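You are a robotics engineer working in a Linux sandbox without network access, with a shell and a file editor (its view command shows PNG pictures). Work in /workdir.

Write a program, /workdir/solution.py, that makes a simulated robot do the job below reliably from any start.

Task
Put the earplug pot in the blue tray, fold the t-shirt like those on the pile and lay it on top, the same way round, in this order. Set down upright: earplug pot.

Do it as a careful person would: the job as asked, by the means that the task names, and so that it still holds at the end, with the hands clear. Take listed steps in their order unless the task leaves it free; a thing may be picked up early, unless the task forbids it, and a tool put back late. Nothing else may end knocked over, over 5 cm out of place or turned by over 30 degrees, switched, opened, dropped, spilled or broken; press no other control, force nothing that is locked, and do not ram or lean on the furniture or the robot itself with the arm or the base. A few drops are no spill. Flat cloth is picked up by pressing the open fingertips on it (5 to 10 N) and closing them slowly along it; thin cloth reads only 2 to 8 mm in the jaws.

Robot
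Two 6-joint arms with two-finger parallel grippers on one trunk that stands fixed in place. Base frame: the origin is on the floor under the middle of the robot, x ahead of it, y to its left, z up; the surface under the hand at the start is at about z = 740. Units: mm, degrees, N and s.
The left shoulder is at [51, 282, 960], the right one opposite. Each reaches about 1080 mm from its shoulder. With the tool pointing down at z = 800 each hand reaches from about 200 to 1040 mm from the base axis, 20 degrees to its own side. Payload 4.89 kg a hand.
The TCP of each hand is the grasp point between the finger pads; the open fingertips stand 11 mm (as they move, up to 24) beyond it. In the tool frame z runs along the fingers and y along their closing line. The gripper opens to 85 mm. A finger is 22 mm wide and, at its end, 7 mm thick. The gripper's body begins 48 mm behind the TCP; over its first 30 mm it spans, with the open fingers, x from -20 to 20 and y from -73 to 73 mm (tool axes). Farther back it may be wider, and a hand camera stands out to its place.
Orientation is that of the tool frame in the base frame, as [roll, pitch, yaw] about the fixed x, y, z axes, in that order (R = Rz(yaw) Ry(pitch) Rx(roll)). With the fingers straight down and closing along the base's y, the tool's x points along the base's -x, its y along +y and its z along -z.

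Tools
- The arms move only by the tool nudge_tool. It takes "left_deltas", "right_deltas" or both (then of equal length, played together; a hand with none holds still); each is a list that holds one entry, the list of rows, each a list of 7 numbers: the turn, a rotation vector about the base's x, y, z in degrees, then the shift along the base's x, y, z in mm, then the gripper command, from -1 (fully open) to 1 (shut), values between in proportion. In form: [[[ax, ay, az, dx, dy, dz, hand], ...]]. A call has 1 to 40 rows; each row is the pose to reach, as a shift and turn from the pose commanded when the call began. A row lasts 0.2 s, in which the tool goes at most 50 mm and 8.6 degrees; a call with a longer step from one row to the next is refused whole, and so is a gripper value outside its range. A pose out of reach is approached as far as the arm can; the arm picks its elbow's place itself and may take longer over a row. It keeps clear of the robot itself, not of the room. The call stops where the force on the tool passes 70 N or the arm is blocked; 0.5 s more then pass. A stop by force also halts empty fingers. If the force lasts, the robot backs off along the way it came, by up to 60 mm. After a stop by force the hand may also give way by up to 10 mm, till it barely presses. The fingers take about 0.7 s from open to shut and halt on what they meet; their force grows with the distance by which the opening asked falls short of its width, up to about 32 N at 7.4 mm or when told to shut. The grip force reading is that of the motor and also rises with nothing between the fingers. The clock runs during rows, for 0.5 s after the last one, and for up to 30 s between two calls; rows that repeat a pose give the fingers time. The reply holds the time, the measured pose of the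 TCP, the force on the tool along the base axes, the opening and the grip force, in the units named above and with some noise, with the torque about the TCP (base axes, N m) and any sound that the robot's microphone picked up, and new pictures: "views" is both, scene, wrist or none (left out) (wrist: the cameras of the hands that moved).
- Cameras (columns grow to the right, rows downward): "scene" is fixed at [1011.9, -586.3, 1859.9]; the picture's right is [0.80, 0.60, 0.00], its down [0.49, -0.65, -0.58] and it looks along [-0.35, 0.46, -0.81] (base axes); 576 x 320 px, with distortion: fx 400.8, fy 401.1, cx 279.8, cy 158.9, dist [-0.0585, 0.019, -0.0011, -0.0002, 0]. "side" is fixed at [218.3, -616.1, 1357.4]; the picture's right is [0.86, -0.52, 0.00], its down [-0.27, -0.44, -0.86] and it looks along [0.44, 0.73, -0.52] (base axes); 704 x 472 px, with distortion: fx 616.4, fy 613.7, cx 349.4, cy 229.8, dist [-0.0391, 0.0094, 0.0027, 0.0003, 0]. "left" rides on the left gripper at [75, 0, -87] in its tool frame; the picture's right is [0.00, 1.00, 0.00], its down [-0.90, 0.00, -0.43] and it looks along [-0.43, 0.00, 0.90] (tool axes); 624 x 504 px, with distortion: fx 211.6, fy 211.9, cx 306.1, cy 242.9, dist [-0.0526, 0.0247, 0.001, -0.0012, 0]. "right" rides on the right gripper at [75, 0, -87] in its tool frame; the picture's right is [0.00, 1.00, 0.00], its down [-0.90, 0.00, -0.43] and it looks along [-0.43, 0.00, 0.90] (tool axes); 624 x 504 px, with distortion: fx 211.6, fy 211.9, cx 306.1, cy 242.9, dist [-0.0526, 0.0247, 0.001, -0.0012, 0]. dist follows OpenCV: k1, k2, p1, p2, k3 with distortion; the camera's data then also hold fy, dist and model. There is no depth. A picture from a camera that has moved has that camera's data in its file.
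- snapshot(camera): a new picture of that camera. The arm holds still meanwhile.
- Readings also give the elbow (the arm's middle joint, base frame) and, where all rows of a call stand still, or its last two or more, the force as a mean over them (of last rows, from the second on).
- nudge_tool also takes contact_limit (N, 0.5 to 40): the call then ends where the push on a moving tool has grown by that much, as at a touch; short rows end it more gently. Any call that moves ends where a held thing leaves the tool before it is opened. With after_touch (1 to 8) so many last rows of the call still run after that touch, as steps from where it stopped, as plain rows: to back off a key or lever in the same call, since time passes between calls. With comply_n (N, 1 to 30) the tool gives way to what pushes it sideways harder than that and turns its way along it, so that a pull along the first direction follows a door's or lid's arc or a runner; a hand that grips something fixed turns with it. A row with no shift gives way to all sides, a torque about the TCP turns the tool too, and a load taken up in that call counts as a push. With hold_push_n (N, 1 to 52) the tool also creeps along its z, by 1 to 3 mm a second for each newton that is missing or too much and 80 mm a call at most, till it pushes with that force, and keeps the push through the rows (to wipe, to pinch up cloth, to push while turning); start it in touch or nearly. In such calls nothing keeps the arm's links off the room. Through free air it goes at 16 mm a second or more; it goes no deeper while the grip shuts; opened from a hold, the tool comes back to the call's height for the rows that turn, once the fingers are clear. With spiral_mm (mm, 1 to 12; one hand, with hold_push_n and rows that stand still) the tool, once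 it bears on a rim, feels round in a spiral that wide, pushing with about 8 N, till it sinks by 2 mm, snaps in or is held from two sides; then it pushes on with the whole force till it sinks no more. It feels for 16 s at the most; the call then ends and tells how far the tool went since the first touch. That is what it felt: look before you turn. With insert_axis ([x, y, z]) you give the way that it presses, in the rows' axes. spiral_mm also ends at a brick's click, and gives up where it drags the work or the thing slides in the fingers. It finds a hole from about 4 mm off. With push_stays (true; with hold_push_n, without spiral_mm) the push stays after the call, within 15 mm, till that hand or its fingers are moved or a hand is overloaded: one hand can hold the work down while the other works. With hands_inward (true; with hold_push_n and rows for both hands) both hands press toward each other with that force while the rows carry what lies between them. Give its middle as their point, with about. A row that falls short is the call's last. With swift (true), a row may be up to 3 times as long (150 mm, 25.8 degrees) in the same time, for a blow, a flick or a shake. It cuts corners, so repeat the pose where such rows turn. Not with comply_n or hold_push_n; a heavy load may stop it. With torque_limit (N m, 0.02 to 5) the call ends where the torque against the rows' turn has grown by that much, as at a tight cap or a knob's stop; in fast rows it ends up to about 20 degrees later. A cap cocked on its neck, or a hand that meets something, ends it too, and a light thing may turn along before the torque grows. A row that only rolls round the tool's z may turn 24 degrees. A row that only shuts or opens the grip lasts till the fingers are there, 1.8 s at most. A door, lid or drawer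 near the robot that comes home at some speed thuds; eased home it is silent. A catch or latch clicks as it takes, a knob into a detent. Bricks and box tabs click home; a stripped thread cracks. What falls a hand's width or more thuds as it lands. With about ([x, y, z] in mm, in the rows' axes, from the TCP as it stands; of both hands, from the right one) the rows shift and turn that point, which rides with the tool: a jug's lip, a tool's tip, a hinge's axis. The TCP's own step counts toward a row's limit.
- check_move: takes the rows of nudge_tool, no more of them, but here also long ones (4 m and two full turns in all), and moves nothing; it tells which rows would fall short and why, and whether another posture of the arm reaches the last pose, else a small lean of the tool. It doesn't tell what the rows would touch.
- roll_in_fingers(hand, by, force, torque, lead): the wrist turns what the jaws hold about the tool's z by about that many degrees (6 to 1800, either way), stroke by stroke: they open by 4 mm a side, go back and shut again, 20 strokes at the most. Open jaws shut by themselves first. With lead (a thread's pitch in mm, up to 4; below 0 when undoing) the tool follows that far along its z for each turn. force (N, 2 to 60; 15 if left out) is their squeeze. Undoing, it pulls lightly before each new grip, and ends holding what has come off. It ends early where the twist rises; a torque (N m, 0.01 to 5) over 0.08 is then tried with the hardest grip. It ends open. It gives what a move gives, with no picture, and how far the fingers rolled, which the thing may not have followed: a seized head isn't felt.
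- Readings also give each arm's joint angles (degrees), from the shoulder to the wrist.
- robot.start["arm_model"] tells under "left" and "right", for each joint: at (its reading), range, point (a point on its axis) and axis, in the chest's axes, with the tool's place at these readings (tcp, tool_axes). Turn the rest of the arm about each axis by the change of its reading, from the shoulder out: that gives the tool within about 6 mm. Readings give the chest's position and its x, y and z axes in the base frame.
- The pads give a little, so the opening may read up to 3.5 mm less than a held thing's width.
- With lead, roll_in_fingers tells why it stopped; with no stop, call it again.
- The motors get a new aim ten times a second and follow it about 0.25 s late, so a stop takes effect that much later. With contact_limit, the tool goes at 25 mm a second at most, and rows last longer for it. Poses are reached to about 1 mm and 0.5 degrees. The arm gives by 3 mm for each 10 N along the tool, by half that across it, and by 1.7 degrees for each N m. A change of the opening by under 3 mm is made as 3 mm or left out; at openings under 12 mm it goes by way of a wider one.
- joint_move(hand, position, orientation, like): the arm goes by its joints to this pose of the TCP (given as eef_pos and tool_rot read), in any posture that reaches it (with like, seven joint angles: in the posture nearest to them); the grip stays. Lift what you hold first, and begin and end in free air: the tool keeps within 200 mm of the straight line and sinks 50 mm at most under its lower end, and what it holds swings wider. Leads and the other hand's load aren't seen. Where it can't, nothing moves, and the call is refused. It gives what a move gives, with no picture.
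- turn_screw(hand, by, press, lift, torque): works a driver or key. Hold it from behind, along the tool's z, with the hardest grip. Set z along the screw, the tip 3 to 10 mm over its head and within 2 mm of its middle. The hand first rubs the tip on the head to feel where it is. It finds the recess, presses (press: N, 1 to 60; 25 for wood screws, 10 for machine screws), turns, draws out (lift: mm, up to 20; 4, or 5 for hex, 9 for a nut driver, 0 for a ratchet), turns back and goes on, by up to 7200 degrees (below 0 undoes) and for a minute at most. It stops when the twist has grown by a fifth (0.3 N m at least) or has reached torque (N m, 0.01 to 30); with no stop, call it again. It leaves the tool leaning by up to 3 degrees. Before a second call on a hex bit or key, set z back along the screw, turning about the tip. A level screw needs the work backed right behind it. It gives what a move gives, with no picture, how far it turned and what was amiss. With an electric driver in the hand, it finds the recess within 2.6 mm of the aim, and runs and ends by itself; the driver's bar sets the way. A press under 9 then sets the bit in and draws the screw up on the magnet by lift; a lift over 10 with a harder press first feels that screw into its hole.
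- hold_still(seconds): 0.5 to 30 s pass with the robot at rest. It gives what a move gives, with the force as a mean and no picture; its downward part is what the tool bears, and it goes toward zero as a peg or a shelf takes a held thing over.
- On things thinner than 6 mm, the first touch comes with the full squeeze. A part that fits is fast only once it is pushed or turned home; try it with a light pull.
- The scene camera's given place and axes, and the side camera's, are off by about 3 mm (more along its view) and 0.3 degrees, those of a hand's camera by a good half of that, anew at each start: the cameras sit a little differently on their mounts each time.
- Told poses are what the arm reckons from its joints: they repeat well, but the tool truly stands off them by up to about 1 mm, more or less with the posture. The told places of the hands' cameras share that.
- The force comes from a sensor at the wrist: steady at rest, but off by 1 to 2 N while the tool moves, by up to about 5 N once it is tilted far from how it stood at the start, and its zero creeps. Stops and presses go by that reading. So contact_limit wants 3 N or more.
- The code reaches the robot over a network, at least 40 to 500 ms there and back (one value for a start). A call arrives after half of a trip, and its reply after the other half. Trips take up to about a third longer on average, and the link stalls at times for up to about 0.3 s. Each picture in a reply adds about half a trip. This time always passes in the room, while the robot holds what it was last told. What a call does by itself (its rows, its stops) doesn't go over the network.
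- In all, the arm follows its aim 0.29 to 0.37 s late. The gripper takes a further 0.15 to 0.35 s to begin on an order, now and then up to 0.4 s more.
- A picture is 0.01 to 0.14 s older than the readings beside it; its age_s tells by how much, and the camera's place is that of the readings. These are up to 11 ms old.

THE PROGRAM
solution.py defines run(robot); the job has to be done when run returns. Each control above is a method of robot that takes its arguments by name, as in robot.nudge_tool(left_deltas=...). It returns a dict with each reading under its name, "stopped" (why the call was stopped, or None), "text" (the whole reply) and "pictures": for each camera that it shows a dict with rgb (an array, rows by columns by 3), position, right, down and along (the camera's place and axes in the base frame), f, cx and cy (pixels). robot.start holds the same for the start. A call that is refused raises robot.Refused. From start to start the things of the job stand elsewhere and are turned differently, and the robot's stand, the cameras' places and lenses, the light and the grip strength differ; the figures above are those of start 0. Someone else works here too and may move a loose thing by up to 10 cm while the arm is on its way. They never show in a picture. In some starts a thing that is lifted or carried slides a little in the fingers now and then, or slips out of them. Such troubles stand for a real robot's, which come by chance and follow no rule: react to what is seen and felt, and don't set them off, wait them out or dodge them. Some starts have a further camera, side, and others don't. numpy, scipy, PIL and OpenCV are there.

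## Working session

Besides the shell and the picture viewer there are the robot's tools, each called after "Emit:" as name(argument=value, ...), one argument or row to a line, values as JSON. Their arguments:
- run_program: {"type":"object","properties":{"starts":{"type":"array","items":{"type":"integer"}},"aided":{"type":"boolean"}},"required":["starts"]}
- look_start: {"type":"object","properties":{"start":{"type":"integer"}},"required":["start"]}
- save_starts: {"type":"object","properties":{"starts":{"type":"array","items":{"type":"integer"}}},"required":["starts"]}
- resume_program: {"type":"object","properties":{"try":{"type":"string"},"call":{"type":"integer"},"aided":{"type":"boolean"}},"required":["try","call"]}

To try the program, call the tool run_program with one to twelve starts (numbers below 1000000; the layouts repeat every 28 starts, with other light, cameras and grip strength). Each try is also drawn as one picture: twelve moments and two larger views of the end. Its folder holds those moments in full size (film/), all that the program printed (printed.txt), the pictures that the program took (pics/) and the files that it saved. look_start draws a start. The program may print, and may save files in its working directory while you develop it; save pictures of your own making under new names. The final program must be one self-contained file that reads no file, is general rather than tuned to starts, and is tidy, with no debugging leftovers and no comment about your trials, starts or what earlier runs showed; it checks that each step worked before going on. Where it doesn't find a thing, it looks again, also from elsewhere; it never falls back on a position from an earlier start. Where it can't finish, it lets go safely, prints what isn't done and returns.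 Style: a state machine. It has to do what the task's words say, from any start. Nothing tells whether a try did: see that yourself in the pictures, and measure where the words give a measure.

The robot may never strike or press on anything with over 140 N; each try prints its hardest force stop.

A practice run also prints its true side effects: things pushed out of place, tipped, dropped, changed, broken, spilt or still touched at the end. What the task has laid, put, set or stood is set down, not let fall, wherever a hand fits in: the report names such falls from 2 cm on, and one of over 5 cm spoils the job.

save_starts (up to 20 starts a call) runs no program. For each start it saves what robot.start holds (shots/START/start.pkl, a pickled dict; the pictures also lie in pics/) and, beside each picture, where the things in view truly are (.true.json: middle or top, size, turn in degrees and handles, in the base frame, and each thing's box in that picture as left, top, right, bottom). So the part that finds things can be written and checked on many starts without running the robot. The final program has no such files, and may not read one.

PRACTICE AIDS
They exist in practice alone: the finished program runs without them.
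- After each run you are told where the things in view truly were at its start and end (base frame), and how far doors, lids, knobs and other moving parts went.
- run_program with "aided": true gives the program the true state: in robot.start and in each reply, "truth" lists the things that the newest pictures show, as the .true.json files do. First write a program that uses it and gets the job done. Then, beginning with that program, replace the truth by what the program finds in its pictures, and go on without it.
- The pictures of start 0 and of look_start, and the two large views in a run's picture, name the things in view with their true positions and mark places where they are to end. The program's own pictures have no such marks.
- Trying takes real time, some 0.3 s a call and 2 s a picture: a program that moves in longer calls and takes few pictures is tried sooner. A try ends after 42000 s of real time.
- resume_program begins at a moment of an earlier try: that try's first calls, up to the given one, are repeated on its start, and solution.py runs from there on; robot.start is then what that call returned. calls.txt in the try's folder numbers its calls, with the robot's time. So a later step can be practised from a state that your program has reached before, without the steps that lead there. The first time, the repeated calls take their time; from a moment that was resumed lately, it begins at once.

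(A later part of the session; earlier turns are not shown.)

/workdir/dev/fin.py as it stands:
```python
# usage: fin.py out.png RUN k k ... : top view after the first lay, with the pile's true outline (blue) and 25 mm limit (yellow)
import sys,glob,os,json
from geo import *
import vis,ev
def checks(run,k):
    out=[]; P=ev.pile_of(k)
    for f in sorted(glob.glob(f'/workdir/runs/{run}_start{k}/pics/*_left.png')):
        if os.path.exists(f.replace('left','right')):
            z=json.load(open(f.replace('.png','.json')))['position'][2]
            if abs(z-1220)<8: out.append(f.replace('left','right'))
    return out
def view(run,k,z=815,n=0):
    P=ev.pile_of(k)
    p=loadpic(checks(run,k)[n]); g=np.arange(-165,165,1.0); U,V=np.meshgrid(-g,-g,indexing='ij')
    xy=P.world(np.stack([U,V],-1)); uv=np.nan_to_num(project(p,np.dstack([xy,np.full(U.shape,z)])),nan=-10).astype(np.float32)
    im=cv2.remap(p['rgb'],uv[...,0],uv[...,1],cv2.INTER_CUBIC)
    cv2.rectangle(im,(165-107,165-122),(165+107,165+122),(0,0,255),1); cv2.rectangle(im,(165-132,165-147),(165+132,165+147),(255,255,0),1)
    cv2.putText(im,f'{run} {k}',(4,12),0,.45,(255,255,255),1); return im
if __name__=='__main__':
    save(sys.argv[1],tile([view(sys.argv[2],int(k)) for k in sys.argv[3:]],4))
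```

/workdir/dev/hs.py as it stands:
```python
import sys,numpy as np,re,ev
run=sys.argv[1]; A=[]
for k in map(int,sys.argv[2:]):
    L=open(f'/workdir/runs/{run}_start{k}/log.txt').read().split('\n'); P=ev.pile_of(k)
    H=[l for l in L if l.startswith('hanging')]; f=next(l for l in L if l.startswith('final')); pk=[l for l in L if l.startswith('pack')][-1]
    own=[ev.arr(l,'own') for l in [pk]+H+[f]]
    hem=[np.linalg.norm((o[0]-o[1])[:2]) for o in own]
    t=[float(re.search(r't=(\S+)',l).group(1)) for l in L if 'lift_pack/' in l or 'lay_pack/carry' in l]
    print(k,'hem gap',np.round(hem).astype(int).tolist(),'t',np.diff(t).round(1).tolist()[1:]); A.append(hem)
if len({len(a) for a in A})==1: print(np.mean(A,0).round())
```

Emit:
run_program(
  starts=[84,85,86,87,88,61,90,63,92,94,95,33],
  aided=true,
)

```text
start 84: the program ran to its end; ended at 144 s after 39 calls; force stops 0; side effects: none; picture: runs/018_start84/film.png
truly, at the start (base frame, mm): earplug pot middle [800.0, -77.0, 766.0], turned -107.0 degrees; tray top [749.0, -209.0, 744.0], turned -67.0 degrees; small t-shirt middle [587.0, 254.0, 742.0], its own corners (two of the hem, then the upper outer ends) [[340.0, 55.0, 742.0], [316.0, 419.0, 742.0], [695.0, 537.0, 743.0], [732.0, -11.0, 743.0]], the middle of its top edge [810.0, 270.0, 742.0], 100% lying open; folded t-shirt middle [497.0, -256.0, 792.0], turned -84.0 degrees; folded t-shirt middle [504.0, -244.0, 771.0], turned -83.0 degrees; folded t-shirt middle [499.0, -253.0, 750.0], turned -85.0 degrees; blue tray middle [749.0, -209.0, 757.0], turned -67.0 degrees
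truly, at the end (base frame, mm): earplug pot middle [748.0, -207.0, 770.0], turned -117.0 degrees; tray top [749.0, -209.0, 744.0], turned -67.0 degrees; small t-shirt middle [489.0, -253.0, 815.0], its own corners (two of the hem, then the upper outer ends) [[566.0, -192.0, 809.0], [589.0, -309.0, 806.0], [541.0, -205.0, 811.0], [553.0, -273.0, 828.0]], the middle of its top edge [616.0, -230.0, 803.0], 29% lying open; folded t-shirt middle [497.0, -256.0, 792.0], turned -84.0 degrees; folded t-shirt middle [504.0, -244.0, 771.0], turned -83.0 degrees; folded t-shirt middle [499.0, -253.0, 750.0], turned -85.0 degrees; blue tray middle [749.0, -209.0, 757.0], turned -67.0 degrees
Done.

start 85: the program ran to its end; ended at 131 s after 39 calls; force stops 0; side effects: none; picture: runs/018_start85/film.png
truly, at the start (base frame, mm): earplug pot middle [820.0, -6.0, 766.0], turned -150.0 degrees; tray top [698.0, -205.0, 744.0], turned -90.0 degrees; small t-shirt middle [680.0, 362.0, 742.0], its own corners (two of the hem, then the upper outer ends) [[417.0, 185.0, 742.0], [424.0, 549.0, 742.0], [813.0, 633.0, 743.0], [801.0, 85.0, 742.0]], the middle of its top edge [904.0, 357.0, 742.0], 100% lying open; folded t-shirt middle [482.0, -114.0, 792.0], turned -91.0 degrees; folded t-shirt middle [487.0, -108.0, 771.0], turned -90.0 degrees; folded t-shirt middle [480.0, -117.0, 750.0], turned -92.0 degrees; blue tray middle [698.0, -205.0, 757.0], turned -90.0 degrees
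truly, at the end (base frame, mm): earplug pot middle [699.0, -207.0, 770.0], turned -149.0 degrees; tray top [698.0, -205.0, 744.0], turned -90.0 degrees; small t-shirt middle [471.0, -118.0, 815.0], its own corners (two of the hem, then the upper outer ends) [[559.0, -56.0, 810.0], [574.0, -195.0, 804.0], [540.0, -89.0, 812.0], [525.0, -149.0, 818.0]], the middle of its top edge [598.0, -112.0, 804.0], 29% lying open; folded t-shirt middle [482.0, -114.0, 792.0], turned -91.0 degrees; folded t-shirt middle [487.0, -108.0, 771.0], turned -90.0 degrees; folded t-shirt middle [480.0, -117.0, 750.0], turned -92.0 degrees; blue tray middle [698.0, -205.0, 757.0], turned -90.0 degrees
Done.

start 86: the program ran to its end; ended at 129 s after 38 calls; force stops 0; side effects: none; picture: runs/018_start86/film.png
truly, at the start (base frame, mm): earplug pot middle [733.0, -162.0, 766.0], turned -133.0 degrees; tray top [772.0, -320.0, 744.0], turned -98.0 degrees; small t-shirt middle [638.0, 222.0, 742.0], its own corners (two of the hem, then the upper outer ends) [[378.0, 40.0, 742.0], [379.0, 405.0, 742.0], [765.0, 496.0, 743.0], [764.0, -53.0, 743.0]], the middle of its top edge [862.0, 221.0, 742.0], 100% lying open; folded t-shirt middle [511.0, -250.0, 792.0], turned -91.0 degrees; folded t-shirt middle [516.0, -244.0, 771.0], turned -90.0 degrees; folded t-shirt middle [510.0, -253.0, 750.0], turned -92.0 degrees; blue tray middle [772.0, -320.0, 757.0], turned -98.0 degrees
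truly, at the end (base frame, mm): earplug pot middle [773.0, -323.0, 770.0], turned -132.0 degrees; tray top [772.0, -320.0, 744.0], turned -98.0 degrees; small t-shirt middle [495.0, -249.0, 814.0], its own corners (two of the hem, then the upper outer ends) [[590.0, -203.0, 819.0], [598.0, -302.0, 809.0], [547.0, -196.0, 811.0], [532.0, -289.0, 818.0]], the middle of its top edge [624.0, -247.0, 804.0], 28% lying open; folded t-shirt middle [511.0, -250.0, 792.0], turned -91.0 degrees; folded t-shirt middle [516.0, -244.0, 771.0], turned -90.0 degrees; folded t-shirt middle [510.0, -253.0, 750.0], turned -92.0 degrees; blue tray middle [772.0, -320.0, 757.0], turned -98.0 degrees
Done.

start 87: the program ran to its end; ended at 145 s after 40 calls; force stops 0; side effects: none; picture: runs/018_start87/film.png
truly, at the start (base frame, mm): earplug pot middle [638.0, -101.0, 766.0], turned 96.0 degrees; tray top [863.0, -170.0, 744.0], turned -84.0 degrees; small t-shirt middle [686.0, 234.0, 742.0], its own corners (two of the hem, then the upper outer ends) [[418.0, 65.0, 742.0], [435.0, 429.0, 742.0], [826.0, 503.0, 743.0], [800.0, -46.0, 742.0]], the middle of its top edge [910.0, 224.0, 742.0], 100% lying open; folded t-shirt middle [521.0, -281.0, 792.0], turned -85.0 degrees; folded t-shirt middle [528.0, -271.0, 771.0], turned -84.0 degrees; folded t-shirt middle [524.0, -280.0, 750.0], turned -87.0 degrees; blue tray middle [863.0, -170.0, 757.0], turned -84.0 degrees
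truly, at the end (base frame, mm): earplug pot middle [861.0, -169.0, 770.0], turned 76.0 degrees; tray top [863.0, -170.0, 744.0], turned -84.0 degrees; small t-shirt middle [512.0, -281.0, 816.0], its own corners (two of the hem, then the upper outer ends) [[608.0, -215.0, 812.0], [610.0, -338.0, 813.0], [579.0, -248.0, 808.0], [567.0, -306.0, 819.0]], the middle of its top edge [634.0, -260.0, 804.0], 29% lying open; folded t-shirt middle [521.0, -281.0, 792.0], turned -85.0 degrees; folded t-shirt middle [528.0, -271.0, 771.0], turned -84.0 degrees; folded t-shirt middle [524.0, -280.0, 750.0], turned -87.0 degrees
Done.

start 88: the program ran to its end; ended at 135 s after 39 calls; force stops 0; side effects: none; picture: runs/018_start88/film.png
truly, at the start (base frame, mm): earplug pot middle [803.0, -99.0, 766.0], turned 36.0 degrees; tray top [819.0, -235.0, 744.0], turned -86.0 degrees; small t-shirt middle [669.0, 282.0, 742.0], its own corners (two of the hem, then the upper outer ends) [[400.0, 114.0, 742.0], [419.0, 478.0, 742.0], [810.0, 550.0, 743.0], [781.0, 2.0, 743.0]], the middle of its top edge [893.0, 271.0, 742.0], 100% lying open; folded t-shirt middle [547.0, -110.0, 792.0], turned -93.0 degrees; folded t-shirt middle [551.0, -106.0, 771.0], turned -92.0 degrees; folded t-shirt middle [545.0, -114.0, 750.0], turned -94.0 degrees; blue tray middle [819.0, -235.0, 757.0], turned -86.0 degrees
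truly, at the end (base frame, mm): earplug pot middle [819.0, -237.0, 770.0], turned 36.0 degrees; tray top [819.0, -235.0, 744.0], turned -86.0 degrees; small t-shirt middle [540.0, -117.0, 815.0], its own corners (two of the hem, then the upper outer ends) [[633.0, -67.0, 807.0], [622.0, -194.0, 807.0], [608.0, -91.0, 807.0], [612.0, -136.0, 819.0]], the middle of its top edge [671.0, -129.0, 797.0], 30% lying open; folded t-shirt middle [547.0, -110.0, 792.0], turned -93.0 degrees; folded t-shirt middle [551.0, -106.0, 771.0], turned -92.0 degrees; folded t-shirt middle [545.0, -114.0, 750.0], turned -94.0 degrees; blue tray middle [819.0, -235.0, 757.0], turned -86.0 degrees
Done.

start 61: the program ran to its end; ended at 143 s after 40 calls; force stops 0; side effects: none; picture: runs/018_start61/film.png
truly, at the start (base frame, mm): earplug pot middle [928.0, -233.0, 766.0], turned -62.0 degrees; tray top [754.0, -304.0, 744.0], turned 75.0 degrees; small t-shirt middle [633.0, 183.0, 742.0], its own corners (two of the hem, then the upper outer ends) [[367.0, 10.0, 742.0], [380.0, 374.0, 742.0], [770.0, 452.0, 743.0], [750.0, -96.0, 743.0]], the middle of its top edge [857.0, 174.0, 742.0], 100% lying open; folded t-shirt middle [520.0, -308.0, 792.0], turned -88.0 degrees; folded t-shirt middle [528.0, -300.0, 771.0], turned -87.0 degrees; folded t-shirt middle [520.0, -309.0, 750.0], turned -89.0 degrees; blue tray middle [754.0, -304.0, 757.0], turned 75.0 degrees
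truly, at the end (base frame, mm): earplug pot middle [753.0, -306.0, 770.0], turned -62.0 degrees; tray top [754.0, -304.0, 744.0], turned 75.0 degrees; small t-shirt middle [508.0, -310.0, 816.0], its own corners (two of the hem, then the upper outer ends) [[582.0, -234.0, 807.0], [592.0, -368.0, 807.0], [571.0, -287.0, 807.0], [566.0, -337.0, 829.0]], the middle of its top edge [644.0, -307.0, 798.0], 31% lying open; folded t-shirt middle [520.0, -308.0, 792.0], turned -88.0 degrees; folded t-shirt middle [528.0, -300.0, 771.0], turned -87.0 degrees; folded t-shirt middle [520.0, -309.0, 750.0], turned -89.0 degrees; blue tray middle [754.0, -304.0, 757.0], turned 75.0 degrees
Done.

start 90: the program ran to its end; ended at 148 s after 39 calls; force stops 0; side effects: none; picture: runs/018_start90/film.png
truly, at the start (base frame, mm): earplug pot middle [853.0, -108.0, 766.0], turned -40.0 degrees; tray top [770.0, -310.0, 744.0], turned -114.0 degrees; small t-shirt middle [709.0, 213.0, 742.0], its own corners (two of the hem, then the upper outer ends) [[448.0, 32.0, 742.0], [451.0, 397.0, 742.0], [838.0, 486.0, 743.0], [834.0, -62.0, 743.0]], the middle of its top edge [933.0, 211.0, 742.0], 100% lying open; folded t-shirt middle [528.0, -282.0, 792.0], turned -85.0 degrees; folded t-shirt middle [535.0, -271.0, 771.0], turned -83.0 degrees; folded t-shirt middle [530.0, -280.0, 750.0], turned -86.0 degrees; blue tray middle [770.0, -310.0, 757.0], turned -114.0 degrees
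truly, at the end (base frame, mm): earplug pot middle [768.0, -310.0, 770.0], turned -40.0 degrees; tray top [770.0, -310.0, 744.0], turned -114.0 degrees; small t-shirt middle [517.0, -281.0, 815.0], its own corners (two of the hem, then the upper outer ends) [[594.0, -209.0, 808.0], [634.0, -340.0, 807.0], [581.0, -243.0, 808.0], [567.0, -299.0, 817.0]], the middle of its top edge [646.0, -273.0, 804.0], 30% lying open; folded t-shirt middle [528.0, -282.0, 792.0], turned -85.0 degrees; folded t-shirt middle [535.0, -271.0, 771.0], turned -83.0 degrees; folded t-shirt middle [530.0, -280.0, 750.0], turned -86.0 degrees; blue tray middle [770.0, -310.0, 757.0], turned -114.0 degrees
Done.

start 63: the program ran to its end; ended at 133 s after 38 calls; force stops 0; side effects: none; picture: runs/018_start63/film.png
truly, at the start (base frame, mm): earplug pot middle [898.0, -224.0, 766.0], turned -129.0 degrees; tray top [803.0, -370.0, 744.0], turned -75.0 degrees; small t-shirt middle [703.0, 130.0, 742.0], its own corners (two of the hem, then the upper outer ends) [[437.0, -44.0, 742.0], [450.0, 321.0, 742.0], [839.0, 399.0, 743.0], [820.0, -149.0, 743.0]], the middle of its top edge [927.0, 122.0, 742.0], 100% lying open; folded t-shirt middle [578.0, -292.0, 792.0], turned -92.0 degrees; folded t-shirt middle [582.0, -288.0, 771.0], turned -91.0 degrees; blue tray middle [803.0, -370.0, 757.0], turned -75.0 degrees; folded t-shirt middle [576.0, -296.0, 750.0], turned -93.0 degrees
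truly, at the end (base frame, mm): earplug pot middle [802.0, -373.0, 770.0], turned -128.0 degrees; tray top [803.0, -370.0, 744.0], turned -75.0 degrees; small t-shirt middle [565.0, -298.0, 817.0], its own corners (two of the hem, then the upper outer ends) [[647.0, -256.0, 818.0], [642.0, -367.0, 807.0], [630.0, -270.0, 809.0], [638.0, -292.0, 824.0]], the middle of its top edge [693.0, -301.0, 804.0], 30% lying open; folded t-shirt middle [578.0, -292.0, 792.0], turned -92.0 degrees; folded t-shirt middle [582.0, -288.0, 771.0], turned -91.0 degrees; folded t-shirt middle [576.0, -296.0, 750.0], turned -93.0 degrees; blue tray middle [803.0, -370.0, 757.0], turned -75.0 degrees
Done.

start 92: the program ran to its end; ended at 140 s after 40 calls; force stops 0; side effects: none; picture: runs/018_start92/film.png
truly, at the start (base frame, mm): earplug pot middle [739.0, 54.0, 766.0], turned 106.0 degrees; tray top [910.0, -103.0, 744.0], turned -87.0 degrees; small t-shirt middle [759.0, 300.0, 742.0], its own corners (two of the hem, then the upper outer ends) [[499.0, 117.0, 742.0], [499.0, 482.0, 743.0], [886.0, 574.0, 743.0], [886.0, 25.0, 743.0]], the middle of its top edge [983.0, 300.0, 742.0], 100% lying open; folded t-shirt middle [645.0, -171.0, 792.0], turned -102.0 degrees; folded t-shirt middle [650.0, -176.0, 771.0], turned -101.0 degrees; folded t-shirt middle [644.0, -179.0, 750.0], turned -104.0 degrees; blue tray middle [910.0, -103.0, 757.0], turned -87.0 degrees
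truly, at the end (base frame, mm): earplug pot middle [914.0, -104.0, 770.0], turned 92.0 degrees; tray top [910.0, -103.0, 744.0], turned -87.0 degrees; small t-shirt middle [640.0, -172.0, 814.0], its own corners (two of the hem, then the upper outer ends) [[754.0, -125.0, 813.0], [734.0, -256.0, 809.0], [710.0, -152.0, 807.0], [673.0, -222.0, 818.0]], the middle of its top edge [763.0, -202.0, 800.0], 29% lying open; folded t-shirt middle [645.0, -171.0, 792.0], turned -102.0 degrees; folded t-shirt middle [650.0, -176.0, 771.0], turned -101.0 degrees; folded t-shirt middle [644.0, -179.0, 750.0], turned -104.0 degrees; blue tray middle [910.0, -103.0, 757.0], turned -87.0 degrees
Done.

start 94: the program ran to its end; ended at 137 s after 38 calls; force stops 0; side effects: none; picture: runs/018_start94/film.png
truly, at the start (base frame, mm): earplug pot middle [686.0, -187.0, 766.0], turned -9.0 degrees; tray top [916.0, -151.0, 744.0], turned 82.0 degrees; small t-shirt middle [685.0, 170.0, 742.0], its own corners (two of the hem, then the upper outer ends) [[437.0, -28.0, 742.0], [414.0, 336.0, 742.0], [794.0, 452.0, 743.0], [829.0, -96.0, 743.0]], the middle of its top edge [909.0, 184.0, 742.0], 100% lying open; folded t-shirt middle [585.0, -369.0, 792.0], turned -104.0 degrees; folded t-shirt middle [590.0, -372.0, 771.0], turned -103.0 degrees; folded t-shirt middle [583.0, -375.0, 750.0], turned -106.0 degrees
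truly, at the end (base frame, mm): earplug pot middle [917.0, -153.0, 770.0], turned -12.0 degrees; tray top [916.0, -151.0, 744.0], turned 82.0 degrees; small t-shirt middle [574.0, -371.0, 816.0], its own corners (two of the hem, then the upper outer ends) [[666.0, -329.0, 810.0], [638.0, -453.0, 807.0], [648.0, -373.0, 808.0], [644.0, -397.0, 825.0]], the middle of its top edge [703.0, -407.0, 800.0], 30% lying open; folded t-shirt middle [585.0, -369.0, 792.0], turned -104.0 degrees; folded t-shirt middle [590.0, -372.0, 771.0], turned -103.0 degrees; folded t-shirt middle [583.0, -375.0, 750.0], turned -106.0 degrees
Done.

start 95: the program ran to its end; ended at 148 s after 39 calls; force stops 0; side effects: none; picture: runs/018_start95/film.png
truly, at the start (base frame, mm): earplug pot middle [652.0, 11.0, 766.0], turned -32.0 degrees; tray top [820.0, -202.0, 744.0], turned -83.0 degrees; small t-shirt middle [702.0, 281.0, 742.0], its own corners (two of the hem, then the upper outer ends) [[449.0, 90.0, 742.0], [436.0, 454.0, 742.0], [819.0, 560.0, 743.0], [838.0, 11.0, 743.0]], the middle of its top edge [926.0, 289.0, 742.0], 100% lying open; folded t-shirt middle [558.0, -166.0, 792.0], turned -90.0 degrees; folded t-shirt middle [565.0, -160.0, 771.0], turned -89.0 degrees; folded t-shirt middle [557.0, -168.0, 750.0], turned -91.0 degrees; blue tray middle [820.0, -202.0, 757.0], turned -83.0 degrees
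truly, at the end (base frame, mm): earplug pot middle [817.0, -206.0, 770.0], turned 17.0 degrees; tray top [820.0, -202.0, 744.0], turned -83.0 degrees; small t-shirt middle [542.0, -165.0, 815.0], its own corners (two of the hem, then the upper outer ends) [[635.0, -127.0, 808.0], [630.0, -241.0, 810.0], [604.0, -120.0, 814.0], [607.0, -192.0, 816.0]], the middle of its top edge [679.0, -155.0, 803.0], 30% lying open; folded t-shirt middle [558.0, -166.0, 792.0], turned -90.0 degrees; folded t-shirt middle [565.0, -160.0, 771.0], turned -89.0 degrees; folded t-shirt middle [557.0, -168.0, 750.0], turned -91.0 degrees; blue tray middle [820.0, -202.0, 757.0], turned -83.0 degrees
Done.

start 33: the program ran to its end; ended at 126 s after 35 calls; force stops 0; side effects: none; picture: runs/018_start33/film.png
truly, at the start (base frame, mm): earplug pot middle [928.0, -233.0, 766.0], turned -62.0 degrees; tray top [754.0, -304.0, 744.0], turned 75.0 degrees; small t-shirt middle [633.0, 183.0, 742.0], its own corners (two of the hem, then the upper outer ends) [[367.0, 10.0, 742.0], [380.0, 374.0, 742.0], [770.0, 452.0, 743.0], [750.0, -96.0, 743.0]], the middle of its top edge [857.0, 174.0, 742.0], 100% lying open; folded t-shirt middle [520.0, -308.0, 792.0], turned -88.0 degrees; blue tray middle [754.0, -304.0, 757.0], turned 75.0 degrees; folded t-shirt middle [527.0, -300.0, 771.0], turned -87.0 degrees; folded t-shirt middle [520.0, -309.0, 750.0], turned -89.0 degrees
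truly, at the end (base frame, mm): earplug pot middle [768.0, -291.0, 770.0], turned -61.0 degrees; tray top [754.0, -304.0, 744.0], turned 75.0 degrees; small t-shirt middle [506.0, -310.0, 815.0], its own corners (two of the hem, then the upper outer ends) [[589.0, -253.0, 811.0], [596.0, -382.0, 807.0], [586.0, -298.0, 806.0], [567.0, -330.0, 820.0]], the middle of its top edge [636.0, -297.0, 804.0], 30% lying open; folded t-shirt middle [520.0, -308.0, 792.0], turned -88.0 degrees; folded t-shirt middle [527.0, -300.0, 771.0], turned -87.0 degrees; folded t-shirt middle [520.0, -309.0, 750.0], turned -89.0 degrees; blue tray middle [754.0, -304.0, 757.0], turned 75.0 degrees
Done.
```

```bash
cd /workdir/dev; K="84 85 86 87 88 61 90 63 92 94 95 33"; python fin.py o.png 018 $K; python ev.py 018 $K; python hs.py 018 $K | tail -1; grep -c "FAIL" ../runs/018_*/log.txt | tr '\n' ' ' | sed 's/..\/runs\/018_start//g; s/\/log.txt//g'; echo; grep -h "out of reach" ../runs/018_*/log.txt | cut -c1-300 | head -5; sed -n '1,/== view_shirt/p' ../runs/018_start33/log.txt | cut -c1-200
```

```text
84 seen [ 0. -1.] cen [-8.  4.] neck [121.  13.] top 839 cor [[-109, -93, 824], [117, -101, 806], [102, 117, 805], [-120, 94, 834]] hem [[75, 56], [86, -62]]
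85 seen [-2. -4.] cen [-11.  -4.] neck [116.   4.] top 839 cor [[-114, -102, 830], [113, -112, 807], [103, 98, 812], [-120, 89, 832]] hem [[76, 59], [93, -79]]
86 seen [-4. -3.] cen [-16.   1.] neck [113.   5.] top 834 cor [[-126, -95, 823], [107, -100, 809], [97, 109, 806], [-128, 96, 822]] hem [[78, 48], [88, -50]]
87 seen [-4. -1.] cen [-9.  1.] neck [114.  11.] top 839 cor [[-113, -95, 827], [115, -103, 817], [89, 123, 815], [-120, 93, 825]] hem [[92, 58], [84, -65]]
88 seen [-2. -2.] cen [-7. -7.] neck [125. -12.] top 837 cor [[-121, -95, 834], [104, -124, 790], [119, 92, 807], [-113, 92, 818]] hem [[84, 47], [79, -80]]
61 seen [-2. -2.] cen [-12.  -2.] neck [124.  -3.] top 839 cor [[-120, -94, 825], [109, -115, 796], [106, 110, 801], [-127, 92, 823]] hem [[65, 72], [70, -62]]
90 seen [-1. -1.] cen [-11.   2.] neck [118.  -1.] top 837 cor [[-118, -96, 830], [108, -114, 801], [98, 113, 805], [-125, 95, 821]] hem [[72, 67], [101, -67]]
63 seen [-3. -5.] cen [-13.  -6.] neck [115.  -5.] top 841 cor [[-115, -104, 822], [102, -118, 802], [98, 107, 805], [-126, 87, 827]] hem [[68, 38], [67, -73]]
92 seen [ 2. -3.] cen [-5. -2.] neck [122.  -6.] top 835 cor [[-116, -95, 824], [115, -112, 809], [101, 106, 811], [-113, 93, 834]] hem [[97, 68], [105, -65]]
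94 seen [-3. -2.] cen [-10.  -5.] neck [124.  -8.] top 839 cor [[-123, -94, 837], [113, -113, 795], [108, 104, 803], [-121, 92, 830]] hem [[69, 58], [72, -69]]
95 seen [-2. -4.] cen [-16.   1.] neck [121.  11.] top 842 cor [[-120, -94, 832], [125, -75, 808], [100, 114, 803], [-124, 93, 834]] hem [[77, 39], [72, -75]]
33 seen [-2. -2.] cen [-14.  -2.] neck [116.   7.] top 840 cor [[-114, -102, 817], [111, -109, 807], [97, 110, 804], [-121, 94, 825]] hem [[71, 53], [73, -77]]
[ 71.  93. 113. 125. 125.]
33:1 61:3 63:2 84:3 85:1 86:1 87:3 88:1 90:2 92:2 94:1 95:1 
variant {}
== survey
  t=1.8 (6) survey: r [568,-471,1049] d[0,0,0] s530 F[0.3,0.3,0.1] w85.2 g0.1  
      true earplug pot (928, -233, 766, 0)
      true folded t-shirt (520, -308, 792, 0)
      true blue tray (754, -304, 757, 0)
  t=3.8 (13) survey/look: l [640,182,1149] d[-1,0,0] s686 F[-0.2,-0.2,-0.2] w85.2 g0.0 | r [565,-306,1048] d[1,0,-1] s534 F[0.0,-0.2,-0.1] w85.2 g0.0  
pile [518.5, -309.8] 3.3 (234.7, 206.9) 802.0 True
== seek_pot
found [927.1, -233.5] None [756.0, -303.2] -15.0
== aim_at_pot
  t=7.9 (23) aim_at_pot: l [675,520,1079] d[0,0,0] s638 F[0.3,-0.1,-0.1] w85.2 g0.1 | r [927,-234,827] d[0,0,0] s788 F[0.0,0.2,0.0] w65.2 g0.0  
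  t=9.0 (27) aim_at_pot: r [930,-233,808] d[0,0,1] s787 F[1.0,-0.3,0.4] w65.2 g0.1  
pot ([928.9, -233.5], None) lean 0
== grip_pot
  t=12.0 (33) grip_pot: r [929,-233,756] d[0,0,-1] s781 F[-0.2,-0.6,0.1] w65.2 g0.0  
  t=13.9 (37) grip_pot: r [929,-233,758] d[1,0,1] s781 F[0.3,0.4,0.4] w33.2 g19.8  
== carry_pot
  t=16.6 (47) carry_pot: r [756,-304,803] d[0,-1,-1] s603 F[0.2,0.6,0.4] w26.8 g0.0 FAIL stopped in row 9 (right hand): the held thing left the tool; the commanded pose is now the
      true earplug pot (768, -291, 770, 0)
== leave_pot
  t=19.8 (55) leave_pot: r [755,-304,879] d[0,0,0] s620 F[0.0,-0.1,0.3] w45.6 g0.1  
== seek_pot
found [769.5, -289.8] None [754.9, -303.9] -15.0
== view_shirt
```

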